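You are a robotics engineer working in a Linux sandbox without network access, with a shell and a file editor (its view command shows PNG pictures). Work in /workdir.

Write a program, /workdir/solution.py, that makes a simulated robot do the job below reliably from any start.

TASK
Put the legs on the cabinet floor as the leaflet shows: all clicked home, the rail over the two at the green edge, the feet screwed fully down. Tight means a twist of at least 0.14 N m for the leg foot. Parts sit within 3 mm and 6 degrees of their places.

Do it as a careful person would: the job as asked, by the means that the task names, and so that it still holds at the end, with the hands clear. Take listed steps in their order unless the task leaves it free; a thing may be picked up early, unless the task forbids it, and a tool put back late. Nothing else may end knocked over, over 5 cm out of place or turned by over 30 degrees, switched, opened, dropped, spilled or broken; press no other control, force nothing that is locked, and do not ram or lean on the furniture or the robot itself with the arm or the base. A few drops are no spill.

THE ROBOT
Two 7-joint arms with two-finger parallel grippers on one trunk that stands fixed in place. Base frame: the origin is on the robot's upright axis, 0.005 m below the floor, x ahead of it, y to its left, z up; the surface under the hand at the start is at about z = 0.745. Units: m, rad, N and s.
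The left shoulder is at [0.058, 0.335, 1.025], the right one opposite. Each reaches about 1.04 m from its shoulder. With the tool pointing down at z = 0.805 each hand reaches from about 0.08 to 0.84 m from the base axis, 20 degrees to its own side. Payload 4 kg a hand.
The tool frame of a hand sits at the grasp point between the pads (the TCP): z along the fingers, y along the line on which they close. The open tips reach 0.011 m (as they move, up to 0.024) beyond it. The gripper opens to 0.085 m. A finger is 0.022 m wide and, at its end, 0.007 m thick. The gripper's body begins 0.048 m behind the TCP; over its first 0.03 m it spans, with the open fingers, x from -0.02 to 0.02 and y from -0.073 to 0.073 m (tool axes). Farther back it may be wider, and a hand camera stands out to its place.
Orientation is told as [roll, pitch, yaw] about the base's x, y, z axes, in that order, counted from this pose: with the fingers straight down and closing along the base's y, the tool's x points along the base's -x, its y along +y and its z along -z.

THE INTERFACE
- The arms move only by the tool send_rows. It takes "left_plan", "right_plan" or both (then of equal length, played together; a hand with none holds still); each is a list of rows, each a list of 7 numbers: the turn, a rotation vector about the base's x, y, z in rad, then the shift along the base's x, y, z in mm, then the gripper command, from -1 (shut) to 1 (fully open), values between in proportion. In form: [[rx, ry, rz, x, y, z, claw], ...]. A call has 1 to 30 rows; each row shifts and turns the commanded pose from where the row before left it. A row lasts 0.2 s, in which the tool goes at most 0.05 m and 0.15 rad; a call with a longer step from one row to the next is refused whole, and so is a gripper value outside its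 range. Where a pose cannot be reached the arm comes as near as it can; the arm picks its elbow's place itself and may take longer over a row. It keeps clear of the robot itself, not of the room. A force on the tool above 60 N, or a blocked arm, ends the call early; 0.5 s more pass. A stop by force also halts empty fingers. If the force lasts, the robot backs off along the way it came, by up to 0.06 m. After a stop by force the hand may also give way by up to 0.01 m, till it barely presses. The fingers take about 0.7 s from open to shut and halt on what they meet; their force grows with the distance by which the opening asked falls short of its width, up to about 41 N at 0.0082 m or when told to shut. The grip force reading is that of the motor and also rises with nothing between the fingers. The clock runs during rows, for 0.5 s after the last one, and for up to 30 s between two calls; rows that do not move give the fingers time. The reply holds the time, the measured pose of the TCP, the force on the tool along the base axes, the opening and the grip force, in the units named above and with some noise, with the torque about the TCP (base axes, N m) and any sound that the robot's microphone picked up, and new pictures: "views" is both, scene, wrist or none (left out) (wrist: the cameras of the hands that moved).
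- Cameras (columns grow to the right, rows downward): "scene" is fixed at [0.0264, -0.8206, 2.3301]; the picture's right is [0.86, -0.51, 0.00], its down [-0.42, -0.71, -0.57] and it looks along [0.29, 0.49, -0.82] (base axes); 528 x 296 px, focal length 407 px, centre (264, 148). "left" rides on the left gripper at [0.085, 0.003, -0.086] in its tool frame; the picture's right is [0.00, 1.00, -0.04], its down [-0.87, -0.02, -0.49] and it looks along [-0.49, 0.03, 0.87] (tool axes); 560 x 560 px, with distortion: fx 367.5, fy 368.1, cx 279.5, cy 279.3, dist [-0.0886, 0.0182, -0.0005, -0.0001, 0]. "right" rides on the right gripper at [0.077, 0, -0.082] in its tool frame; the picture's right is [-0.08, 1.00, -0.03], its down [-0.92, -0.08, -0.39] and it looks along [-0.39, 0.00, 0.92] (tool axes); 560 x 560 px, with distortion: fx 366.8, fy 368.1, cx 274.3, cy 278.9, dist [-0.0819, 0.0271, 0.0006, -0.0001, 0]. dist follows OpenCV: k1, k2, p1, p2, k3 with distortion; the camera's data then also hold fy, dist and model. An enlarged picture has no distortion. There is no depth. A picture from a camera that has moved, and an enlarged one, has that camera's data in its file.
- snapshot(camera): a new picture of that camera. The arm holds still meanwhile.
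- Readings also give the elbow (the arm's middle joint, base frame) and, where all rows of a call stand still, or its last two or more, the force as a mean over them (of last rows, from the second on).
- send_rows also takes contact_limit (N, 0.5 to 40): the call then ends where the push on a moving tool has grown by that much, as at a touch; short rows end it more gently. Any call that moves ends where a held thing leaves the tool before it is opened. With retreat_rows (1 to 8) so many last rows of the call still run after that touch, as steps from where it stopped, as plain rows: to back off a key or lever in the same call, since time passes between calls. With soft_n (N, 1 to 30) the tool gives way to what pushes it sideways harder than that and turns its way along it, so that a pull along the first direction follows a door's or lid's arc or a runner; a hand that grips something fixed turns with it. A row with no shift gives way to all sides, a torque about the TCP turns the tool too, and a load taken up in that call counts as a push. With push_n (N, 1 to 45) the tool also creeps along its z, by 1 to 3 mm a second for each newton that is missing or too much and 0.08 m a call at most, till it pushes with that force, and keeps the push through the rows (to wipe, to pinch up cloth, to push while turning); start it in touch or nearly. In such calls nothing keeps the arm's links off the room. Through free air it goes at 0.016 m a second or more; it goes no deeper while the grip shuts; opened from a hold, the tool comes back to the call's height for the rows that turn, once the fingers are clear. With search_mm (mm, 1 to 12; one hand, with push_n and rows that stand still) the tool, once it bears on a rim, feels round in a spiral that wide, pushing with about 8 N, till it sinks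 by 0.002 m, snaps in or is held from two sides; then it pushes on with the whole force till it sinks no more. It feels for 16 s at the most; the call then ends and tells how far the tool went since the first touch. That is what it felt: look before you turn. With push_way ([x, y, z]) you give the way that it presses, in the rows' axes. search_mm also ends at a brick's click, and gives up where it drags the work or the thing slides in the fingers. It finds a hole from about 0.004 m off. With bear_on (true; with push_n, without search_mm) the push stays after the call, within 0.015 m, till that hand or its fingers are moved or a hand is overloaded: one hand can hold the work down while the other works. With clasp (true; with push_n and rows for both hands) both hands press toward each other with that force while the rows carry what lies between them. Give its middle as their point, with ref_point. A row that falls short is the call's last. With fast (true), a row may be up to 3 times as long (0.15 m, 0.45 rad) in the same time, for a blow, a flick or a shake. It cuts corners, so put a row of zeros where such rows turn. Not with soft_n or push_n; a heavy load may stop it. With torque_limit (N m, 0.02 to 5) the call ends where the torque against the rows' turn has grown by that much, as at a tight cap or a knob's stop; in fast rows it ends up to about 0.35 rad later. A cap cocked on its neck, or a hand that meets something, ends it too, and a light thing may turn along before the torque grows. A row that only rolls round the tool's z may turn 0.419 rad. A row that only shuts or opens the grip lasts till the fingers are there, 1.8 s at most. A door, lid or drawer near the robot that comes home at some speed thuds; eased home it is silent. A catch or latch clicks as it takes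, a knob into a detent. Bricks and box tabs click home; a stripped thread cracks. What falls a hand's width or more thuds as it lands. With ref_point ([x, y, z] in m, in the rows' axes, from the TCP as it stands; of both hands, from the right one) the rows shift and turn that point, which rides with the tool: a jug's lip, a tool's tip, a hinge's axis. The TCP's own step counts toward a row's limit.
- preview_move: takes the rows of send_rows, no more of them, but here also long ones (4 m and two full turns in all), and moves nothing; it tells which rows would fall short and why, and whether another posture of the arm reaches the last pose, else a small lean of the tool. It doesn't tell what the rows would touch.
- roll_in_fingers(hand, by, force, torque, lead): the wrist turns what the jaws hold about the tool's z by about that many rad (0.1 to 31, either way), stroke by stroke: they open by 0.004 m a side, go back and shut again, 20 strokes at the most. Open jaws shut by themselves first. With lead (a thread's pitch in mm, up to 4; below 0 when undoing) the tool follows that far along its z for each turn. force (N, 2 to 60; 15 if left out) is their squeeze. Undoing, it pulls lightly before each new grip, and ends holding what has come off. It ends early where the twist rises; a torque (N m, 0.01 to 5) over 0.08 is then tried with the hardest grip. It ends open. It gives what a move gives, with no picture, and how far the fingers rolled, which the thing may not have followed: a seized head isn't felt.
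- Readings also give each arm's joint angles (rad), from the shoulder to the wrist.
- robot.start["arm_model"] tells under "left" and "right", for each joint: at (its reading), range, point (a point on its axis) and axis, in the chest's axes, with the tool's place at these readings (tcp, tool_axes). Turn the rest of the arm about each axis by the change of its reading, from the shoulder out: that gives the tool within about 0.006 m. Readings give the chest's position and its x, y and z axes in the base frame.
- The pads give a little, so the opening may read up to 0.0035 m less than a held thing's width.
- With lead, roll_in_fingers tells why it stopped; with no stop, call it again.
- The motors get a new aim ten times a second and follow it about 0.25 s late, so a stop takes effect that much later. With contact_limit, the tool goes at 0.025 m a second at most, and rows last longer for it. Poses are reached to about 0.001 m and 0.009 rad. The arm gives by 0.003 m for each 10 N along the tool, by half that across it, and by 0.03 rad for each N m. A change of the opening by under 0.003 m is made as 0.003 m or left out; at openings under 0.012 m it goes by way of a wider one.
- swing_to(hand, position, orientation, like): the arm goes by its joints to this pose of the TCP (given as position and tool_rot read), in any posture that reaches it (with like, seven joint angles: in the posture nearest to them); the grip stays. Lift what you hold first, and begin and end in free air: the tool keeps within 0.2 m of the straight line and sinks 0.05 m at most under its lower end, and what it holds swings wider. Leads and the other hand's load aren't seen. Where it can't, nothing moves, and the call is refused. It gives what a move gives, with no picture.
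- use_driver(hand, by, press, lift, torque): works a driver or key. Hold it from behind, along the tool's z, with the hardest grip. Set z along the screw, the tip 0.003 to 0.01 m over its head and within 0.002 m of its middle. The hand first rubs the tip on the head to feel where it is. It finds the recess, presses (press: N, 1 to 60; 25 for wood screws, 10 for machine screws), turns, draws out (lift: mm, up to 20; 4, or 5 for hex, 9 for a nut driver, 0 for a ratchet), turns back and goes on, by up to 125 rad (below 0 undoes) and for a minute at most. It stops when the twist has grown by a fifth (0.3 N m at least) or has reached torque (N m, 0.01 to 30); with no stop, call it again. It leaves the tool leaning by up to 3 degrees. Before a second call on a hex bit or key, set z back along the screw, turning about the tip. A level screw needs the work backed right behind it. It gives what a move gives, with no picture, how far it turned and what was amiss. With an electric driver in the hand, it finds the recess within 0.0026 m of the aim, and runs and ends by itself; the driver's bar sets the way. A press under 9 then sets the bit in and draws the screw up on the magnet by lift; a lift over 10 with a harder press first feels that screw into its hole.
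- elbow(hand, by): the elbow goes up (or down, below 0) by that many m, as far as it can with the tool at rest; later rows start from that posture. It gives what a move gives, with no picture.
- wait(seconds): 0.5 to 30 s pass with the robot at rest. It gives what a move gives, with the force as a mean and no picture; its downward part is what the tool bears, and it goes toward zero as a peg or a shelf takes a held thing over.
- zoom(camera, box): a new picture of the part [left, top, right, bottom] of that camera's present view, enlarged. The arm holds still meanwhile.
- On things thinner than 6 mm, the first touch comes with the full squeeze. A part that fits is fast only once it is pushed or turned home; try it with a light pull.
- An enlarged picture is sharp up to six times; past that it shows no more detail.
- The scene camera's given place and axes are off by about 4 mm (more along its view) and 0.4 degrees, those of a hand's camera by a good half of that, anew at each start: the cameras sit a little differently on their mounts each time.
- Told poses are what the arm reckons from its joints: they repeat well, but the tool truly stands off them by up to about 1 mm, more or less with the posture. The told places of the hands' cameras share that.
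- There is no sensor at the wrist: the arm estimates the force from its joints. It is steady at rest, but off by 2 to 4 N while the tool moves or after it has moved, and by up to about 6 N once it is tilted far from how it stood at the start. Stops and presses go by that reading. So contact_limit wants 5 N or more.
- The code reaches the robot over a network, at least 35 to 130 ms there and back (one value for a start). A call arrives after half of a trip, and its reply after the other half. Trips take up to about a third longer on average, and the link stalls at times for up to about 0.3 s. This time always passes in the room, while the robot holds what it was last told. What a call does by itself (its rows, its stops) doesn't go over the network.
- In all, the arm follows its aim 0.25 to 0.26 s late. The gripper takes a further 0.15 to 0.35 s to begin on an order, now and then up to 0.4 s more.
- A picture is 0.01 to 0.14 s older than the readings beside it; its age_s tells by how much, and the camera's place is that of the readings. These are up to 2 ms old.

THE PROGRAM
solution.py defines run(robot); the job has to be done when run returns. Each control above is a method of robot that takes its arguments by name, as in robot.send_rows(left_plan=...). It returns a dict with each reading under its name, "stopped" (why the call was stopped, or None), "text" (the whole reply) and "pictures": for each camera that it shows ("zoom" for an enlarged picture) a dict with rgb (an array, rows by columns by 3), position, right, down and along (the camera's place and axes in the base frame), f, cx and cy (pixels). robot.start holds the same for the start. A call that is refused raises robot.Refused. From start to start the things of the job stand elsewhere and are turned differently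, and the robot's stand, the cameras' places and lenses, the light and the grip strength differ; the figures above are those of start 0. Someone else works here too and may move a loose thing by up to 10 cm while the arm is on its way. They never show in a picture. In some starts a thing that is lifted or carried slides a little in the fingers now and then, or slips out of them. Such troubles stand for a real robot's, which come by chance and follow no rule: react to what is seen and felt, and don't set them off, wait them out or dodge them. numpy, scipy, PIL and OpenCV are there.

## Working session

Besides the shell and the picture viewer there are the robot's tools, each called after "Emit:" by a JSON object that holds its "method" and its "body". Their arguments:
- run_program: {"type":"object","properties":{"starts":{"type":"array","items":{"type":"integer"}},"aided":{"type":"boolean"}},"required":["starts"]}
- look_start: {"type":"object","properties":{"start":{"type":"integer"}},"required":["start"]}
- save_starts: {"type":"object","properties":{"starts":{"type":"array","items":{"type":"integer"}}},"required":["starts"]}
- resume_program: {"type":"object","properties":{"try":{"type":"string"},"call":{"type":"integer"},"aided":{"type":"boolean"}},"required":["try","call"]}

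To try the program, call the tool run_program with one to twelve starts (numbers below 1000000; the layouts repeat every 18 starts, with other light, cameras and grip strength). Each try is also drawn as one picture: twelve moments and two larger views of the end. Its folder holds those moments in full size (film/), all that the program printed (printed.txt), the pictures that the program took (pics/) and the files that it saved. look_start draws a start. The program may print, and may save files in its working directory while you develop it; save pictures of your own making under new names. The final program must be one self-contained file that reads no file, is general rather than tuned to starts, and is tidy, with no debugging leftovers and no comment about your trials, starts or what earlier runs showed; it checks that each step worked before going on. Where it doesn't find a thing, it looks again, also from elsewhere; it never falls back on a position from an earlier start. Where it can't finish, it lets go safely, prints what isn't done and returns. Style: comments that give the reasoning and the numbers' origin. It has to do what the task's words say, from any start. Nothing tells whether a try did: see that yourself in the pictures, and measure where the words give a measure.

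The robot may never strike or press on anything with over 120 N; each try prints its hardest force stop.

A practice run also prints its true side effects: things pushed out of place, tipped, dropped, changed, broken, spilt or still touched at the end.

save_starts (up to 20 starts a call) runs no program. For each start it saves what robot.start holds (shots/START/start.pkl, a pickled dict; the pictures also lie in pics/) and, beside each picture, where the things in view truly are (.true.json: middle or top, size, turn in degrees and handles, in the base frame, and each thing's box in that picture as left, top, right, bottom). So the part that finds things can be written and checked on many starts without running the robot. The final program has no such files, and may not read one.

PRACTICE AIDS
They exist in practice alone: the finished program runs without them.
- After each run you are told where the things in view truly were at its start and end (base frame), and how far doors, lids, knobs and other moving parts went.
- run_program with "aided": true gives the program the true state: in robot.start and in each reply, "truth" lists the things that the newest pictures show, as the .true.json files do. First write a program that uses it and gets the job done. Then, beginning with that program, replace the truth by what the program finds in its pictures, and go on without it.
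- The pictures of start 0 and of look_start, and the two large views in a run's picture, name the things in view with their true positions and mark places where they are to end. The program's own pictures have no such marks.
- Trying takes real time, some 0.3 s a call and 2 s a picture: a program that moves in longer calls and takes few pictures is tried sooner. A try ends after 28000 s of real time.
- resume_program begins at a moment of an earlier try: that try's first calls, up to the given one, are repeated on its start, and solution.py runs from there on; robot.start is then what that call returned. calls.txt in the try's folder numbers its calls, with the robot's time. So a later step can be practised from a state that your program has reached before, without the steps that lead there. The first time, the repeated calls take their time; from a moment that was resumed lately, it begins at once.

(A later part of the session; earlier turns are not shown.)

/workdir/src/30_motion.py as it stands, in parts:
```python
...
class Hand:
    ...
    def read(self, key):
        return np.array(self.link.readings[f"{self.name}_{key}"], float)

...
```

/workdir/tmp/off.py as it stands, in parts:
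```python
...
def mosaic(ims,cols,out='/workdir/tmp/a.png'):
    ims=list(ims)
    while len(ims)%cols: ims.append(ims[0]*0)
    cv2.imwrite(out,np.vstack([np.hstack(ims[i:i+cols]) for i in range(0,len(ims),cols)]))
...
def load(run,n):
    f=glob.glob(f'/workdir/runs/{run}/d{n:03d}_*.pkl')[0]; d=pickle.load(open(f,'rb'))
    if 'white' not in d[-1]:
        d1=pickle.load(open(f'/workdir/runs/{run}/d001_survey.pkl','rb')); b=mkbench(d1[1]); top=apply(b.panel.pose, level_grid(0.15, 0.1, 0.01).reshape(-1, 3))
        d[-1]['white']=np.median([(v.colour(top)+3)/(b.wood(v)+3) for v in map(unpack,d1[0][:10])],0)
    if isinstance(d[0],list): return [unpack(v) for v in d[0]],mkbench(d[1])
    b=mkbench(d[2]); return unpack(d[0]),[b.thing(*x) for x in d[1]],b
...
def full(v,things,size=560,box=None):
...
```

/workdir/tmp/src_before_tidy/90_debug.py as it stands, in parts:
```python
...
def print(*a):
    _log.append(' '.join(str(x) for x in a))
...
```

Emit:
{"method": "run_program", "body": {"starts": [38,39,40,41,42,43,44,45,46,47,48,49], "aided": true}}

```text
start 38: the program ran to its end; ended at 1361 s after 516 calls; force stops 0; side effects: none; picture: runs/022_start38/film.png
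truly, at the start (base frame, m): plinth rail middle [0.54, -0.532, 0.759], turned -23.0 degrees; knock-in leg holder middle [0.597, 0.297, 0.765], turned 149.0 degrees; knock-in leg holder middle [0.504, -0.645, 0.765], turned -69.0 degrees; knock-in leg holder middle [0.486, 0.303, 0.765], turned 90.0 degrees; knock-in leg holder middle [0.546, 0.193, 0.765], turned -12.0 degrees; cabinet leg middle [0.836, 0.128, 0.768], turned 42.0 degrees; cabinet leg middle [0.727, -0.373, 0.768], turned 159.0 degrees; cabinet leg middle [0.726, 0.204, 0.768], turned 111.0 degrees; cabinet leg middle [0.787, -0.47, 0.768], turned -18.0 degrees; leg foot middle [0.445, 0.201, 0.765], turned 11.0 degrees; leg foot middle [0.629, -0.394, 0.765], turned -87.0 degrees; leg foot middle [0.504, -0.379, 0.765], turned -107.0 degrees; leg foot middle [0.44, -0.414, 0.765], turned 34.0 degrees; cabinet floor panel middle [0.566, -0.122, 0.759], turned -93.0 degrees
truly, at the end (base frame, m): plinth rail middle [0.475, -0.118, 0.843], turned 86.0 degrees; knock-in leg holder middle [0.659, -0.006, 0.775], turned 87.0 degrees; knock-in leg holder middle [0.468, -0.242, 0.775], turned -93.0 degrees; knock-in leg holder middle [0.482, 0.004, 0.775], turned 87.0 degrees; knock-in leg holder middle [0.645, -0.252, 0.775], turned -93.0 degrees; cabinet leg middle [0.645, -0.252, 0.824], turned 113.0 degrees; cabinet leg middle [0.659, -0.006, 0.824], turned 62.0 degrees; cabinet leg middle [0.468, -0.242, 0.824], turned -53.0 degrees; leg foot middle [0.468, -0.242, 0.873], turned 43.0 degrees; leg foot middle [0.645, -0.252, 0.873], turned 5.0 degrees; leg foot middle [0.659, -0.006, 0.873], turned -91.0 degrees; leg foot middle [0.482, 0.004, 0.873], turned 173.0 degrees
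All parts are home and the feet are tight. cpu 106

start 39: the program ran to its end; ended at 1466 s after 547 calls; force stops 0; side effects: none; picture: runs/022_start39/film.png
truly, at the start (base frame, m): plinth rail middle [0.587, -0.459, 0.757], turned 179.0 degrees; knock-in leg holder middle [0.841, -0.295, 0.764], turned 68.0 degrees; knock-in leg holder middle [0.442, -0.237, 0.764], turned 88.0 degrees; knock-in leg holder middle [0.639, 0.355, 0.764], turned -77.0 degrees; knock-in leg holder middle [0.669, -0.193, 0.764], turned -175.0 degrees; cabinet leg middle [0.726, 0.347, 0.768], turned -88.0 degrees; cabinet leg middle [0.844, -0.166, 0.768], turned 39.0 degrees; cabinet leg middle [0.697, 0.456, 0.768], turned 14.0 degrees; cabinet leg middle [0.689, -0.285, 0.768], turned -15.0 degrees; leg foot middle [0.515, 0.496, 0.764], turned 5.0 degrees; leg foot middle [0.56, -0.195, 0.764], turned -103.0 degrees; leg foot middle [0.538, 0.369, 0.764], turned -85.0 degrees; leg foot middle [0.448, 0.402, 0.764], turned 84.0 degrees; cabinet floor panel middle [0.584, 0.086, 0.758], turned -88.0 degrees
truly, at the end (base frame, m): plinth rail middle [0.493, 0.083, 0.846], turned -88.0 degrees; knock-in leg holder middle [0.496, -0.047, 0.774], turned -88.0 degrees; knock-in leg holder middle [0.682, -0.041, 0.774], turned 92.0 degrees; knock-in leg holder middle [0.673, 0.218, 0.774], turned -88.0 degrees; knock-in leg holder middle [0.487, 0.212, 0.774], turned -88.0 degrees; cabinet leg middle [0.487, 0.212, 0.825], turned -118.0 degrees; cabinet leg middle [0.682, -0.041, 0.825], turned -73.0 degrees; cabinet leg middle [0.496, -0.047, 0.825], turned -126.0 degrees; cabinet leg middle [0.673, 0.218, 0.825], turned 82.0 degrees;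 leg foot middle [0.673, 0.218, 0.877], turned 123.0 degrees; leg foot middle [0.682, -0.041, 0.877], turned 59.0 degrees; leg foot middle [0.496, -0.047, 0.877], turned 17.0 degrees; leg foot middle [0.487, 0.212, 0.877], turned -151.0 degrees
the foot is no longer where it was.; All parts are home and the feet are tight. cpu 160

start 40: the program ran to its end; ended at 1212 s after 500 calls; force stops 0; side effects: none; picture: runs/022_start40/film.png
truly, at the start (base frame, m): plinth rail middle [0.518, -0.616, 0.752], turned -41.0 degrees; knock-in leg holder middle [0.453, 0.206, 0.759], turned -55.0 degrees; knock-in leg holder middle [0.627, 0.181, 0.759], turned -122.0 degrees; knock-in leg holder middle [0.495, 0.401, 0.759], turned 159.0 degrees; knock-in leg holder middle [0.544, -0.432, 0.759], turned -85.0 degrees; cabinet leg middle [0.547, 0.181, 0.762], turned -75.0 degrees; cabinet leg middle [0.747, -0.344, 0.762], turned -146.0 degrees; cabinet leg middle [0.793, 0.278, 0.762], turned -104.0 degrees; cabinet leg middle [0.745, -0.465, 0.762], turned 50.0 degrees; leg foot middle [0.727, 0.184, 0.759], turned 41.0 degrees; leg foot middle [0.618, -0.381, 0.759], turned 3.0 degrees; leg foot middle [0.447, -0.411, 0.759], turned 179.0 degrees; leg foot middle [0.652, -0.457, 0.759], turned -10.0 degrees; cabinet floor panel middle [0.543, -0.113, 0.753], turned -94.0 degrees
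truly, at the end (base frame, m): plinth rail middle [0.457, -0.105, 0.836], turned 85.0 degrees; knock-in leg holder middle [0.621, -0.241, 0.769], turned -95.0 degrees; knock-in leg holder middle [0.64, 0.001, 0.769], turned -95.0 degrees; knock-in leg holder middle [0.466, 0.015, 0.769], turned 85.0 degrees; knock-in leg holder middle [0.447, -0.227, 0.769], turned -95.0 degrees; cabinet leg middle [0.621, -0.241, 0.817], turned 174.0 degrees; cabinet leg middle [0.64, 0.001, 0.817], turned 78.0 degrees; cabinet leg middle [0.447, -0.227, 0.817], turned 47.0 degrees; leg foot middle [0.64, 0.001, 0.865], turned -165.0 degrees; leg foot middle [0.447, -0.227, 0.865], turned -176.0 degrees; leg foot middle [0.466, 0.015, 0.865], turned 49.0 degrees; leg foot middle [0.621, -0.241, 0.865], turned -177.0 degrees
All parts are home and the feet are tight. cpu 61

start 41: the program ran to its end; ended at 1374 s after 566 calls; force stops 0; side effects: none; picture: runs/022_start41/film.png
truly, at the start (base frame, m): plinth rail middle [0.672, -0.428, 0.756], turned 170.0 degrees; knock-in leg holder middle [0.463, 0.376, 0.763], turned 60.0 degrees; knock-in leg holder middle [0.46, -0.288, 0.763], turned 25.0 degrees; knock-in leg holder middle [0.574, 0.396, 0.763], turned 70.0 degrees; knock-in leg holder middle [0.803, 0.391, 0.763], turned -120.0 degrees; cabinet leg middle [0.743, 0.239, 0.767], turned 168.0 degrees; cabinet leg middle [0.809, -0.202, 0.766], turned -90.0 degrees; cabinet leg middle [0.682, 0.335, 0.766], turned -86.0 degrees; cabinet leg middle [0.75, -0.316, 0.798], turned -96.0 degrees; leg foot middle [0.402, 0.5, 0.763], turned 149.0 degrees; leg foot middle [0.706, -0.244, 0.763], turned -76.0 degrees; leg foot middle [0.565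, -0.192, 0.763], turned -169.0 degrees; leg foot middle [0.566, -0.324, 0.763], turned 163.0 degrees; cabinet floor panel middle [0.566, 0.043, 0.757], turned -84.0 degrees
truly, at the end (base frame, m): plinth rail middle [0.477, 0.034, 0.842], turned -84.0 degrees; knock-in leg holder middle [0.465, 0.157, 0.773], turned 96.0 degrees; knock-in leg holder middle [0.669, -0.072, 0.773], turned 96.0 degrees; knock-in leg holder middle [0.643, 0.176, 0.773], turned 96.0 degrees; knock-in leg holder middle [0.491, -0.09, 0.773], turned 96.0 degrees; cabinet leg middle [0.465, 0.157, 0.822], turned -38.0 degrees; cabinet leg middle [0.669, -0.072, 0.822], turned -72.0 degrees; leg foot middle [0.643, 0.176, 0.871], turned -167.0 degrees; leg foot middle [0.465, 0.157, 0.871], turned 47.0 degrees; leg foot middle [0.491, -0.09, 0.871], turned -5.0 degrees; leg foot middle [0.669, -0.071, 0.871], turned -92.0 degrees
the fingers missed the holder.; All parts are home and the feet are tight. cpu 102

start 42: the program ran to its end; ended at 1258 s after 490 calls; force stops 0; side effects: none; picture: runs/022_start42/film.png
truly, at the start (base frame, m): plinth rail middle [0.702, -0.458, 0.749], turned -8.0 degrees; knock-in leg holder middle [0.419, 0.302, 0.756], turned 103.0 degrees; knock-in leg holder middle [0.647, 0.418, 0.756], turned 114.0 degrees; knock-in leg holder middle [0.666, -0.375, 0.756], turned -173.0 degrees; knock-in leg holder middle [0.456, -0.496, 0.756], turned -23.0 degrees; cabinet leg middle [0.829, 0.293, 0.759], turned 166.0 degrees; cabinet leg middle [0.744, -0.275, 0.759], turned 12.0 degrees; cabinet leg middle [0.699, 0.281, 0.759], turned -179.0 degrees; cabinet leg middle [0.792, -0.393, 0.791], turned -96.0 degrees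; leg foot middle [0.406, 0.447, 0.756], turned 67.0 degrees; leg foot middle [0.558, 0.222, 0.756], turned -92.0 degrees; leg foot middle [0.458, -0.34, 0.756], turned -174.0 degrees; leg foot middle [0.892, -0.312, 0.756], turned 16.0 degrees; cabinet floor panel middle [0.588, -0.043, 0.75], turned -87.0 degrees
truly, at the end (base frame, m): plinth rail middle [0.501, -0.048, 0.834], turned 93.0 degrees; knock-in leg holder middle [0.683, -0.161, 0.766], turned 93.0 degrees; knock-in leg holder middle [0.67, 0.085, 0.766], turned 93.0 degrees; knock-in leg holder middle [0.506, -0.17, 0.766], turned -87.0 degrees; cabinet leg middle [0.67, 0.085, 0.815], turned 163.0 degrees; cabinet leg middle [0.506, -0.17, 0.815], turned -159.0 degrees; cabinet leg middle [0.683, -0.161, 0.815], turned 102.0 degrees; leg foot middle [0.506, -0.17, 0.864], turned -29.0 degrees; leg foot middle [0.67, 0.085, 0.864], turned -53.0 degrees; leg foot middle [0.683, -0.161, 0.864], turned -135.0 degrees
All parts are home and the feet are tight. cpu 107

start 43: the program ran to its end; ended at 1411 s after 556 calls; force stops 0; side effects: none; picture: runs/022_start43/film.png
truly, at the start (base frame, m): plinth rail middle [0.535, -0.467, 0.749], turned 168.0 degrees; knock-in leg holder middle [0.645, 0.504, 0.756], turned -156.0 degrees; knock-in leg holder middle [0.405, -0.228, 0.756], turned -89.0 degrees; knock-in leg holder middle [0.624, 0.31, 0.756], turned -29.0 degrees; knock-in leg holder middle [0.46, 0.367, 0.756], turned -1.0 degrees; cabinet leg middle [0.799, 0.299, 0.76], turned -160.0 degrees; cabinet leg middle [0.807, -0.257, 0.76], turned -16.0 degrees; cabinet leg middle [0.699, 0.376, 0.76], turned 90.0 degrees; cabinet leg middle [0.8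, -0.375, 0.76], turned 87.0 degrees; leg foot middle [0.445, 0.472, 0.756], turned -17.0 degrees; leg foot middle [0.706, -0.227, 0.756], turned -118.0 degrees; leg foot middle [0.503, -0.286, 0.756], turned 97.0 degrees; leg foot middle [0.602, -0.237, 0.756], turned -99.0 degrees; cabinet floor panel middle [0.572, 0.037, 0.75], turned -93.0 degrees; leaflet middle [0.877, 0.013, 0.868], turned -94.0 degrees
truly, at the end (base frame, m): plinth rail middle [0.476, 0.041, 0.842], turned -92.0 degrees; knock-in leg holder middle [0.47, -0.092, 0.767], turned 87.0 degrees; knock-in leg holder middle [0.675, 0.167, 0.767], turned -93.0 degrees; knock-in leg holder middle [0.663, -0.101, 0.767], turned -93.0 degrees; knock-in leg holder middle [0.482, 0.176, 0.767], turned -93.0 degrees; cabinet leg middle [0.47, -0.092, 0.82], turned 142.0 degrees; cabinet leg middle [0.482, 0.176, 0.82], turned -47.0 degrees; cabinet leg middle [0.675, 0.167, 0.82], turned 114.0 degrees; cabinet leg middle [0.663, -0.101, 0.82], turned -91.0 degrees; leg foot middle [0.675, 0.167, 0.873], turned -47.0 degrees; leg foot middle [0.482, 0.176, 0.873], turned -37.0 degrees; leg foot middle [0.663, -0.101, 0.873], turned -64.0 degrees
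the leg slipped out of the fingers.; All parts are home and the feet are tight. cpu 132

start 44: the program ran to its end; ended at 1388 s after 523 calls; force stops 0; side effects: none; picture: runs/022_start44/film.png
truly, at the start (base frame, m): plinth rail middle [0.67, -0.478, 0.749], turned 9.0 degrees; knock-in leg holder middle [0.447, 0.322, 0.755], turned -81.0 degrees; knock-in leg holder middle [0.531, -0.237, 0.755], turned -120.0 degrees; knock-in leg holder middle [0.815, -0.319, 0.755], turned -77.0 degrees; knock-in leg holder middle [0.602, 0.415, 0.755], turned 8.0 degrees; cabinet leg middle [0.82, 0.306, 0.759], turned -111.0 degrees; cabinet leg middle [0.73, -0.246, 0.759], turned -165.0 degrees; cabinet leg middle [0.73, 0.307, 0.759], turned 84.0 degrees; cabinet leg middle [0.714, -0.353, 0.759], turned 85.0 degrees; leg foot middle [0.467, 0.413, 0.755], turned 38.0 degrees; leg foot middle [0.541, 0.33, 0.755], turned 10.0 degrees; leg foot middle [0.619, -0.222, 0.755], turned 101.0 degrees; leg foot middle [0.525, -0.375, 0.755], turned 129.0 degrees; cabinet floor panel middle [0.583, 0.027, 0.749], turned -94.0 degrees
truly, at the end (base frame, m): plinth rail middle [0.491, 0.033, 0.838], turned 86.0 degrees; knock-in leg holder middle [0.498, 0.163, 0.766], turned -93.0 degrees; cabinet leg middle [0.498, 0.163, 0.817], turned 172.0 degrees; cabinet leg middle [0.669, -0.108, 0.817], turned -149.0 degrees; leg foot middle [0.669, -0.108, 0.869], turned -10.0 degrees
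All parts are home and the feet are tight. cpu 83

start 45: the program ran to its end; ended at 1365 s after 569 calls; force stops 0; side effects: none; picture: runs/022_start45/film.png
truly, at the start (base frame, m): plinth rail middle [0.515, -0.351, 0.749], turned -11.0 degrees; knock-in leg holder middle [0.723, 0.342, 0.755], turned 40.0 degrees; knock-in leg holder middle [0.502, -0.248, 0.755], turned -89.0 degrees; knock-in leg holder middle [0.588, 0.35, 0.755], turned 42.0 degrees; knock-in leg holder middle [0.581, -0.271, 0.755], turned -107.0 degrees; cabinet leg middle [0.82, 0.23, 0.759], turned 179.0 degrees; cabinet leg middle [0.764, -0.218, 0.759], turned 160.0 degrees; cabinet leg middle [0.862, 0.34, 0.759], turned 32.0 degrees; cabinet leg middle [0.677, -0.279, 0.791], turned -75.0 degrees; leg foot middle [0.469, 0.379, 0.755], turned -117.0 degrees; leg foot middle [0.568, -0.444, 0.755], turned 92.0 degrees; leg foot middle [0.671, 0.456, 0.755], turned 28.0 degrees; leg foot middle [0.879, -0.243, 0.755], turned 19.0 degrees; cabinet floor panel middle [0.562, 0.051, 0.749], turned -93.0 degrees
truly, at the end (base frame, m): plinth rail middle [0.472, 0.057, 0.836], turned 87.0 degrees; knock-in leg holder middle [0.464, -0.07, 0.765], turned -93.0 degrees; knock-in leg holder middle [0.66, 0.172, 0.765], turned 87.0 degrees; knock-in leg holder middle [0.478, 0.183, 0.765], turned -93.0 degrees; cabinet leg middle [0.464, -0.07, 0.816], turned 94.0 degrees; cabinet leg middle [0.478, 0.183, 0.816], turned -49.0 degrees; leg foot middle [0.66, 0.172, 0.866], turned 166.0 degrees; leg foot middle [0.464, -0.07, 0.866], turned -99.0 degrees
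the holder is no longer where it was.; All parts are home and the feet are tight. cpu 120

start 46: the program ran to its end; ended at 1442 s after 559 calls; force stops 0; side effects: none; picture: runs/022_start46/film.png
truly, at the start (base frame, m): plinth rail middle [0.657, -0.533, 0.756], turned 174.0 degrees; knock-in leg holder middle [0.498, 0.448, 0.763], turned -92.0 degrees; knock-in leg holder middle [0.642, 0.303, 0.763], turned -67.0 degrees; knock-in leg holder middle [0.615, 0.404, 0.763], turned -143.0 degrees; knock-in leg holder middle [0.581, -0.357, 0.763], turned -169.0 degrees; cabinet leg middle [0.934, 0.245, 0.767], turned -31.0 degrees; cabinet leg middle [0.712, -0.285, 0.767], turned -30.0 degrees; cabinet leg middle [0.869, 0.369, 0.767], turned 92.0 degrees; cabinet leg middle [0.82, -0.368, 0.767], turned 109.0 degrees; leg foot middle [0.482, -0.391, 0.763], turned 175.0 degrees; leg foot middle [0.47, 0.286, 0.763], turned 30.0 degrees; leg foot middle [0.519, -0.263, 0.763], turned 107.0 degrees; leg foot middle [0.699, -0.363, 0.763], turned -92.0 degrees; cabinet floor panel middle [0.624, -0.015, 0.757], turned -88.0 degrees
truly, at the end (base frame, m): plinth rail middle [0.531, -0.019, 0.846], turned -88.0 degrees; knock-in leg holder middle [0.525, 0.111, 0.773], turned -88.0 degrees; knock-in leg holder middle [0.713, 0.118, 0.773], turned -88.0 degrees; knock-in leg holder middle [0.723, -0.142, 0.773], turned -88.0 degrees; cabinet leg middle [0.713, 0.118, 0.825], turned 92.0 degrees; cabinet leg middle [0.723, -0.142, 0.825], turned -163.0 degrees; leg foot middle [0.535, -0.149, 0.877], turned 143.0 degrees; leg foot middle [0.713, 0.118, 0.877], turned -143.0 degrees; leg foot middle [0.525, 0.111, 0.877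], turned 170.0 degrees; leg foot middle [0.723, -0.142, 0.877], turned -136.0 degrees
the fingers missed the foot.; All parts are home and the feet are tight. cpu 124

start 47: the program ran to its end; ended at 1339 s after 499 calls; force stops 0; side effects: none; picture: runs/022_start47/film.png
truly, at the start (base frame, m): plinth rail middle [0.579, -0.359, 0.751], turned 12.0 degrees; knock-in leg holder middle [0.525, 0.344, 0.757], turned 36.0 degrees; knock-in leg holder middle [0.46, -0.238, 0.757], turned -142.0 degrees; knock-in leg holder middle [0.634, 0.507, 0.757], turned 32.0 degrees; knock-in leg holder middle [0.514, 0.454, 0.757], turned -126.0 degrees; cabinet leg middle [0.749, 0.349, 0.76], turned 38.0 degrees; cabinet leg middle [0.827, -0.197, 0.76], turned -44.0 degrees; cabinet leg middle [0.785, 0.469, 0.76], turned 68.0 degrees; cabinet leg middle [0.856, -0.326, 0.76], turned -3.0 degrees; leg foot middle [0.64, 0.322, 0.757], turned 102.0 degrees; leg foot middle [0.632, -0.191, 0.757], turned -100.0 degrees; leg foot middle [0.564, -0.263, 0.757], turned -120.0 degrees; leg foot middle [0.569, -0.432, 0.757], turned -96.0 degrees; cabinet floor panel middle [0.616, 0.077, 0.752], turned -93.0 degrees
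truly, at the end (base frame, m): plinth rail middle [0.531, 0.087, 0.831], turned 84.0 degrees; knock-in leg holder middle [0.52, -0.029, 0.767], turned -96.0 degrees; knock-in leg holder middle [0.709, 0.184, 0.767], turned -96.0 degrees; knock-in leg holder middle [0.685, -0.046, 0.767], turned -96.0 degrees; knock-in leg holder middle [0.543, 0.201, 0.767], turned -96.0 degrees; cabinet leg middle [0.543, 0.201, 0.813], turned 85.0 degrees; cabinet leg middle [0.709, 0.184, 0.813], turned -95.0 degrees; cabinet leg middle [0.685, -0.046, 0.813], turned -155.0 degrees; leg foot middle [0.709, 0.184, 0.858], turned 17.0 degrees; leg foot middle [0.685, -0.046, 0.858], turned -145.0 degrees; leg foot middle [0.543, 0.201, 0.858], turned 176.0 degrees
All parts are home and the feet are tight. cpu 75

start 48: the program ran to its end; ended at 1463 s after 576 calls; force stops 0; side effects: none; picture: runs/022_start48/film.png
truly, at the start (base frame, m): plinth rail middle [0.698, -0.424, 0.741], turned -5.0 degrees; knock-in leg holder middle [0.55, -0.262, 0.747], turned -2.0 degrees; knock-in leg holder middle [0.413, -0.244, 0.747], turned -170.0 degrees; knock-in leg holder middle [0.645, 0.46, 0.747], turned 158.0 degrees; knock-in leg holder middle [0.458, -0.339, 0.747], turned 111.0 degrees; cabinet leg middle [0.678, 0.319, 0.751], turned 175.0 degrees; cabinet leg middle [0.755, -0.264, 0.751], turned -25.0 degrees; cabinet leg middle [0.727, 0.438, 0.751], turned 81.0 degrees; cabinet leg middle [0.894, -0.304, 0.751], turned -173.0 degrees; leg foot middle [0.471, 0.479, 0.747], turned -30.0 degrees; leg foot middle [0.403, 0.391, 0.747], turned -118.0 degrees; leg foot middle [0.543, 0.29, 0.747], turned 34.0 degrees; leg foot middle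 [0.662, -0.234, 0.747], turned 114.0 degrees; cabinet floor panel middle [0.569, 0.038, 0.741], turned -92.0 degrees
truly, at the end (base frame, m): plinth rail middle [0.482, 0.042, 0.824], turned 87.0 degrees; knock-in leg holder middle [0.488, 0.163, 0.757], turned 87.0 degrees; knock-in leg holder middle [0.477, -0.079, 0.757], turned 87.0 degrees; cabinet leg middle [0.488, 0.163, 0.805], turned 68.0 degrees; cabinet leg middle [0.477, -0.079, 0.805], turned 139.0 degrees; leg foot middle [0.488, 0.163, 0.853], turned -155.0 degrees; leg foot middle [0.477, -0.079, 0.853], turned 91.0 degrees; leg foot middle [0.662, 0.155, 0.853], turned -71.0 degrees
stopped in row 6 (left hand): the held thing left the tool; the commanded pose is now the measured one.; While clearing the left hand: the leg slipped out of the fingers.; All parts are home and the feet are tight. cpu 161

start 49: the program ran to its end; ended at 1314 s after 477 calls; force stops 0; side effects: none; picture: runs/022_start49/film.png
truly, at the start (base frame, m): plinth rail middle [0.467, -0.62, 0.759], turned -5.0 degrees; knock-in leg holder middle [0.424, 0.161, 0.766], turned 171.0 degrees; knock-in leg holder middle [0.757, 0.218, 0.766], turned 127.0 degrees; knock-in leg holder middle [0.545, 0.314, 0.766], turned 68.0 degrees; knock-in leg holder middle [0.681, 0.288, 0.766], turned 56.0 degrees; cabinet leg middle [0.552, 0.182, 0.77], turned -128.0 degrees; cabinet leg middle [0.744, -0.394, 0.77], turned -20.0 degrees; cabinet leg middle [0.652, 0.141, 0.77], turned -96.0 degrees; cabinet leg middle [0.634, -0.506, 0.77], turned -97.0 degrees; leg foot middle [0.378, -0.506, 0.766], turned 135.0 degrees; leg foot middle [0.562, -0.482, 0.766], turned -159.0 degrees;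 leg foot middle [0.861, -0.414, 0.766], turned -129.0 degrees; leg foot middle [0.437, -0.435, 0.766], turned -176.0 degrees; cabinet floor panel middle [0.542, -0.144, 0.76], turned -97.0 degrees
truly, at the end (base frame, m): plinth rail middle [0.452, -0.132, 0.846], turned 83.0 degrees; knock-in leg holder middle [0.617, -0.28, 0.776], turned 83.0 degrees; knock-in leg holder middle [0.437, -0.257, 0.776], turned 83.0 degrees; knock-in leg holder middle [0.468, -0.007, 0.776], turned 83.0 degrees; knock-in leg holder middle [0.648, -0.03, 0.776], turned 83.0 degrees; cabinet leg middle [0.617, -0.28, 0.826], turned 97.0 degrees; cabinet leg middle [0.648, -0.03, 0.826], turned 121.0 degrees; cabinet leg middle [0.437, -0.257, 0.826], turned 69.0 degrees; leg foot middle [0.617, -0.28, 0.876], turned -3.0 degrees; leg foot middle [0.648, -0.03, 0.876], turned 32.0 degrees; leg foot middle [0.437, -0.257, 0.876], turned -13.0 degrees
All parts are home and the feet are tight. cpu 97
```

```bash
cd /workdir && cat > tmp/stats.py <<'E'
import glob,re,sys,numpy as np
for f in sorted(glob.glob(f'/workdir/runs/{sys.argv[1]}_start*/log.txt')):
    s=open(f).read()
    g=lambda p:[float(x) for x in re.findall(p,s)]
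    top=g(r'TOP .*\) (-?[\d.]+)'); ih=g(r'in hand \w+ ([\d.]+)'); la=g(r'look again \w+ ([\d.]+)')
    tp=[np.hypot(float(a),float(b)) for a,b in re.findall(r'track panel \[ *(-?[\d.]+) +(-?[\d.]+)',s)]
    hs=g(r'track panel.*\n.*height \w+ \(.*?\) ([\d.]+)')
    print(f[18:25],'snaps',s.count('HEARD snap'),'thud',s.count('HEARD thud'),'search',len(re.findall(r"push \d+ \{'search",s)),'nudge',len(re.findall(r"push [13]0 \{'soft",s)),'enters',s.count('_site'),'top %.1f..%.1f'%(min(top),max(top)),'hand',sorted(ih)[:2],'again',np.round(sorted(la)[:2],2),'site',np.round(sorted(hs)[:3],2),'track',np.round(sorted(tp)[-2:],1))
E
python3 tmp/stats.py 022; for s in 43 48; do grep -e PLAN -e 'left the tool' -e PARTS -e thud runs/022_start$s/log.txt | grep -B1 -A4 -m1 'left the tool' | sed -E 's/  +/ /g' | cut -c1-170; done
```

```text
start38 snaps 8 thud 0 search 4 nudge 7 enters 15 top 0.3..0.5 hand [0.83, 0.83] again [0.79 0.81] site [0.71 0.73 0.75] track [1.2 2.8]
start39 snaps 8 thud 0 search 0 nudge 5 enters 13 top -0.1..0.7 hand [0.55, 0.79] again [0.   0.74] site [0.71 0.72 0.72] track [1.7 2.2]
start40 snaps 8 thud 0 search 0 nudge 5 enters 13 top -0.2..0.2 hand [0.71, 0.84] again [0.8 0.8] site [0.7  0.73 0.75] track [1.1 1.5]
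start41 snaps 8 thud 0 search 1 nudge 4 enters 13 top -0.6..0.6 hand [0.86, 0.86] again [0.73 0.75] site [0.69 0.71 0.72] track [2.1 3.4]
start42 snaps 8 thud 0 search 0 nudge 2 enters 13 top 0.0..0.4 hand [0.66, 0.77] again [0.76 0.77] site [0.69 0.7  0.71] track [1.5 1.9]
start43 snaps 8 thud 0 search 0 nudge 3 enters 13 top -0.1..0.4 hand [0.68, 0.88] again [0.76 0.85] site [0.73 0.75 0.75] track [1.8 4.8]
start44 snaps 8 thud 0 search 0 nudge 2 enters 13 top -0.0..0.5 hand [0.76, 0.85] again [0.68 0.77] site [0.65 0.71 0.72] track [2.5 2.6]
start45 snaps 8 thud 0 search 0 nudge 4 enters 13 top 0.1..0.5 hand [0.86, 0.88] again [0.14 0.8 ] site [0.69 0.7  0.71] track [1.5 1.7]
start46 snaps 8 thud 0 search 0 nudge 2 enters 13 top 0.1..0.4 hand [0.81, 0.81] again [0.72 0.82] site [0.69 0.72 0.72] track [1.2 1.2]
start47 snaps 8 thud 0 search 0 nudge 7 enters 13 top -0.2..1.0 hand [0.84, 0.88] again [0.82 0.82] site [0.68 0.73 0.73] track [2.5 2.5]
start48 snaps 8 thud 0 search 0 nudge 4 enters 13 top -0.0..0.7 hand [0.9, 0.91] again [0.8  0.81] site [0.68 0.69 0.73] track [1.6 4.4]
start49 snaps 8 thud 0 search 0 nudge 4 enters 13 top -0.7..-0.4 hand [0.78, 0.81] again [0.8  0.85] site [0.72 0.75 0.75] track [1.8 2.1]
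[166] PLAN 317.0 left leg [0.6991 0.3747 0.7604] slant -52.5 to (-125, 90) cost -13.7
[174] STOPPED stopped in row 5 (left hand): the held thing left the tool; the commanded pose is now the measured one
PARTS l[ 0.801 -0.376 0.76 ]T85 l[ 0.808 -0.258 0.76 ]T87 l[0.753 0.376 0.76 ]T86 l[0.799 0.298 0.76 ]T86 r[ 0.536 -0.468 0.75 ]T0 f[ 0.504 -0.288 0.757]T0 f[0.445 0.47 0
[230] PLAN 410.6 left leg [0.7532 0.3762 0.7603] slant -60.0 to (-125, 90) cost -13.3
[261] PLAN 492.0 right leg [ 0.8011 -0.3765 0.7605] slant -60.0 to (125, 90) cost -12.0
[292] PLAN 548.9 right leg [ 0.8082 -0.2579 0.7605] slant -67.5 to (-125, -90) cost -10.1
[289] PLAN 517.5 left leg [ 0.4672 -0.2279 0.7503] slant -60.0 to (125, -90) cost -9.3
[298] STOPPED stopped in row 6 (left hand): the held thing left the tool; the commanded pose is now the measured one
Looking again, because stopped in row 6 (left hand): the held thing left the tool; the commanded pose is now the measured one.
PARTS l[ 0.503 -0.198 0.75 ]T87 r[ 0.697 -0.424 0.741]T0 f[0.471 0.479 0.747]T0 f[0.542 0.291 0.747]T0 f[0.402 0.39 0.747]T0 f[ 0.663 -0.234 0.747]T0 placed set()
[354] PLAN 619.9 left leg [ 0.503 -0.1984 0.7505] slant -52.5 to (125, -90) cost -9.9
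[384] PLAN 698.6 right rail [ 0.6972 -0.4238 0.7409] slant 0.0 to (0, -90) cost -12.0
```

```bash
cd /workdir && for s in 38 41; do echo == $s; sed -E 's/  +/ /g; s/\[ /[/g; s/([0-9]\.[0-9]{3})[0-9]/\1/g' runs/022_start$s/log.txt | grep -v -e settle -e residual -e '\] ease' | awk '/PLAN|FINISH/{if(h)print b; b="";h=0} /search_mm/{h=1} {b=b"\n"substr($0,1,165)} END{if(h)print b}'; done; grep -A1 'in hand.* 0\.55 (' runs/022_start39/log.txt | head -3
```

```text
== 38

[230] PLAN 423.3 left leg [0.726 0.204 0.768] slant 67.5 to (-125, 90) cost -10.0
[234] look again leg 0.794 [-0.459 0.512 0. ] 0.507
 pic 032_again
[236] grasp [-0.325 0.287 -0.097]
[238] gap 0.032 0.032 [0.3 -2.2 0.4]
[240] in hand leg 0.93 (-3.1 0.1 -2.3 0.2 -12.7 1.2) firm 0.53 slid 0.72 (-1.5 0.4 0.4 0.0 0.8 -0.0) ERR [3.4 8. -1.9] tilt 12.7/2
 pic 033_load
 pic 034_site
[240] track panel [0.637 1.048] -0.104 [0.829 0.828 0.829]
[243] lower [-0.2 0.5 15.4] [-1.6 0. 3.2] []
[243] short 15.5
[244] push 10 {'soft_n': 3} [0.666 0.007 0.869] [-3.7 0.6 10. ] []
[245] short 15.4
[246] push 10 {'search_mm': 5} [0.669 0.005 0.869] [-4.7 4.4 11.2] []
[247] short 15.6
[249] in hand leg 0.92 (3.0 -0.1 0.0 0.0 -3.2 -0.1) firm 0.38 slid 0.92 (3.0 -0.1 0.0 0.0 -3.2 -0.1) ERR [3.7 7.1 0.4] tilt 15.8/5
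 pic 035_load
 pic 036_site
[249] track panel [-0.123 -0.382] -0.003 [0.806 0.808 0.807]
[252] lower [-0.1 -0. 18.2] [-2.5 -0.2 2.8] []
[252] short 18.4
[253] push 10 {'soft_n': 3} [0.666 0.006 0.868] [-4.7 2.9 11.1] []
[254] short 18.3
[255] push 10 {'search_mm': 5} [0.670 0.01 0.866] [-6.4 5.6 11.6] []
[256] short 16.9
[258] in hand leg 0.83 (1.9 -0.3 3.1 -0.0 5.1 0.5) firm 0.55 slid 0.83 (1.9 -0.3 3.1 -0.0 5.1 0.5) ERR [1.2 0.2 0.3] tilt 11.2/12
 pic 037_load
 pic 038_site
[258] track panel [0.056 -0.076] -0.011 [0.809 0.811 0.809]
[261] lower [1.1 -0.7 16.2] [-0.6 -1.5 3.5] []
[261] short 16.3
[262] push 10 {'soft_n': 3} [0.668 0.008 0.859] [0.1 -1.9 3.7] []
[263] short 8.2
[264] push 10 {'search_mm': 5} [0.669 0.011 0.850] [-5.9 -2.4 9.1] []
[265] short 1.160

[328] PLAN 643.2 right rail [0.539 -0.532 0.759 ] slant 0.0 to (0, -90) cost -12.7
[331] look again rail 1.0 [-0.108 -0.113 0. ] -0.008
 pic 048_again
[333] grasp [0.398 -0.063 -0.891]
[335] gap 0.013 0.013 [-0.2 -2. 1.3]
[339] in hand rail 0.90 (-0.0 -1.1 0.1 0.1 0.0 -0.3) firm 0.90 slid 1.00 (0.7 -0.2 4.5 0.1 -0.1 -0.0) ERR [-1. 0.1 5.4] tilt 0.2/0
 pic 049_load
 pic 050_site
[339] track panel [0.422 -0.212] 0.065 [0.812 0.817 0.812]
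[342] lower [-0.6 0.1 5.1] [-0.2 -1.8 0.1] []
[342] short 5.1
[343] push 10 {'soft_n': 3} [0.478 -0.114 0.873 ] [-2.1 -3.1 9.3] []
[344] short 5.0
[345] push 10 {'search_mm': 5} [0.474 -0.116 0.872 ] [0.6 -2.4 3.2] []
[346] short 4.0
== 41

[219] PLAN 365.1 left holder [0.846 0.300 0.762] slant -15.0 to (125, -90) cost -10.8
[223] look again holder 0.728 [0.129 0.560 0. ] 0.719
 pic 021_again
[225] grasp [-0.261 -0.473 -0.213]
[227] gap 0.042 0.043 [-0.1 -0.9 -0.4]
[231] in hand holder 0.95 (-0.7 -0.1 -0.3 0.0 -0.2 -0.1) firm 0.95 slid 0.94 (-1.1 0.0 0.1 0.0 -1.0 -0.2) ERR [-1.3 -0.4 -0. ] tilt 0.1/0
 pic 022_load
 pic 023_site
[231] track panel [1.132 -0.964] -0.041 [0.851 0.851 0.333]
[234] lower [0.9 0.2 9.3] [-0.3 0.7 -0.1] []
[234] short 9.3
[235] push 30 {'soft_n': 3} [0.496 -0.090 0.804] [-3.4 4.4 28.5] []
[236] short 9.1
[237] HEARD snap send_rows
[237] STOPPED stopped in row 5 (left hand): it sank and bears again, or is held from two sides; the commanded pose is now the measured one
[237] push 30 {'search_mm': 5} [0.493 -0.089 0.796] [-0.6 0.8 2.3] ['snap']
[238] short 0.677
[239] push 45 {'soft_n': 3} [0.493 -0.089 0.795] [-7. 5.3 39.3] ['snap']
[245] track panel [-0.738 0.551] -0.064 [1. 1. 0.871]
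[245] height holder (125, -90) 0.856 [-0.722 0.199 -0.088] ERR [-0.5 -0.5 -0.3] tilt 0.2/0
 pic 024_height
[448] in hand foot 0.55 (-0.3 -0.5 -0.1 0.0 -0.0 -0.0) firm 0.55 slid 0.59 (-0.5 -0.5 -0.3 0.3 0.9 -0.3) ERR [ 0.3  0.1 -0.1] tilt 0.4/0
      pic 061_load
```

```bash
cd /workdir && cat > tmp/t42.py <<'E'
import glob,re,sys,numpy as np
R=[]
for f in sorted(glob.glob('/workdir/runs/02[0-2]_start*/log.txt')+glob.glob('/workdir/runs/01[78]_start*/log.txt')):
    L=open(f).read().splitlines()
    for i,l in enumerate(L):
        m=re.search(r'PLAN.*slant (-?[\d.]+)',l)
        if m: sl=float(m.group(1))
        m=re.search(r'in hand (\w+) ([\d.]+) \((.*?)\) firm ([\d.]+).*ERR \[(.*?)\] tilt ([\d.]+)/(\d+)',l)
        if m: R.append((f[14:-8],int(re.search(r'pic (\d+)',L[i+1]).group(1)),m.group(1),sl,float(m.group(2)),float(m.group(4)),np.array(m.group(5).split(),float),float(m.group(6)),int(m.group(7)),m.group(3)))
if __name__=='__main__':
  print(len(R))
  for r in R:
    if 3.5<np.linalg.norm(r[6])<40 or abs(r[7]-r[8])>3.5 and np.linalg.norm(r[6])<40: print(*r)
  for sl in sorted({r[3] for r in R if r[2]=='leg'}):
    e=[abs(r[7]-r[8]) for r in R if r[2]=='leg' and r[3]==sl and np.linalg.norm(r[6])<40]
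    if e: print('%g:%d(%.0f)'%(sl,len(e),max(e)),end=' ')
E
python3 tmp/t42.py; cd tmp; cat > t43.py <<'E'
from off import *
ims=[]
for n in (33,35,37):
    v,T,b=load('022_start38',n); ims.append(full(v,T[:1],500,(130,230,320)))
for n in (33,35,37):
    v,T,b=load('022_start38',n); v.rgb=np.uint8(255*(v.rgb/255)**0.5); ims.append(full(v,T[1:],500,(130,230,320)))
mosaic(ims,3)
E
python3 t43.py
```

```text
627
018_start17 15 holder 142.5 0.35 0.15 [-12.2  -4.4 -18.2] 102.7 73 -6.7 -0.1 12.3 0.1 4.5 -0.2
018_start9 21 leg 15.0 1.0 0.0 [ 0.6  0.2 10.4] 7.5 0 1.2 0.2 7.0 -0.0 -7.8 -0.0
018_start9 23 leg 15.0 0.93 0.54 [ 1.2  1.6 10. ] 13.5 9 -0.0 0.3 6.7 -0.3 -5.9 -0.7
018_start9 25 leg 15.0 0.79 0.79 [ 1.3  1.3 11.3] 13.6 9 0.2 -0.1 0.2 0.0 -0.1 0.0
018_start9 29 leg 22.5 1.0 0.71 [ 0.1 -0.2  3.5] 2.0 0 1.4 -0.5 -2.8 0.0 -2.0 0.1
018_start9 72 foot 22.5 0.9 0.75 [ 1.3 -0.9  0.3] 5.7 0 0.7 -0.2 0.2 0.0 -5.9 0.3
020_start24 29 holder 0.0 0.76 0.38 [-0.  -2.4 -4.7] 1.2 14 -0.2 1.9 11.0 -1.3 -0.1 1.1
020_start25 87 foot 0.0 0.79 0.5 [ -4.3   4.  -15.9] 12.9 148 -3.5 0.3 8.1 -0.1 -12.3 -0.2
021_start33 78 foot -120.0 0.81 0.68 [-2.7  0.8 -0.8] 98.1 88 -2.4 0.1 3.1 -0.0 8.6 -0.3
021_start36 87 foot 150.0 0.93 0.93 [ 0.5 -1.1  1.1] 90.4 94 -0.1 -0.2 -0.2 0.0 -0.0 -0.1
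022_start38 33 leg 67.5 0.93 0.53 [ 3.4  8.  -1.9] 12.7 2 -3.1 0.1 -2.3 0.2 -12.7 1.2
022_start38 35 leg 67.5 0.92 0.38 [3.7 7.1 0.4] 15.8 5 3.0 -0.1 0.0 0.0 -3.2 -0.1
022_start38 49 rail 0.0 0.9 0.9 [-1.   0.1  5.4] 0.2 0 -0.0 -1.1 0.1 0.1 0.0 -0.3
022_start49 56 foot 15.0 0.81 0.81 [ 0.8 -0.5  1.7] 0.9 5 0.7 0.0 0.3 0.0 0.0 0.0
-97.5:6(1) -90:14(2) -82.5:1(1) -75:2(0) -67.5:25(2) -60:33(2) -52.5:49(1) -45:9(1) -22.5:1(0) -15:2(0) 0:11(1) 7.5:1(0) 15:6(8) 22.5:1(2) 45:24(2) 52.5:4(1) 60:4(1) 67.5:16(11) 75:5(1) 82.5:2(1) 90:9(3) 97.5:7(1) 105:3(1) 
```

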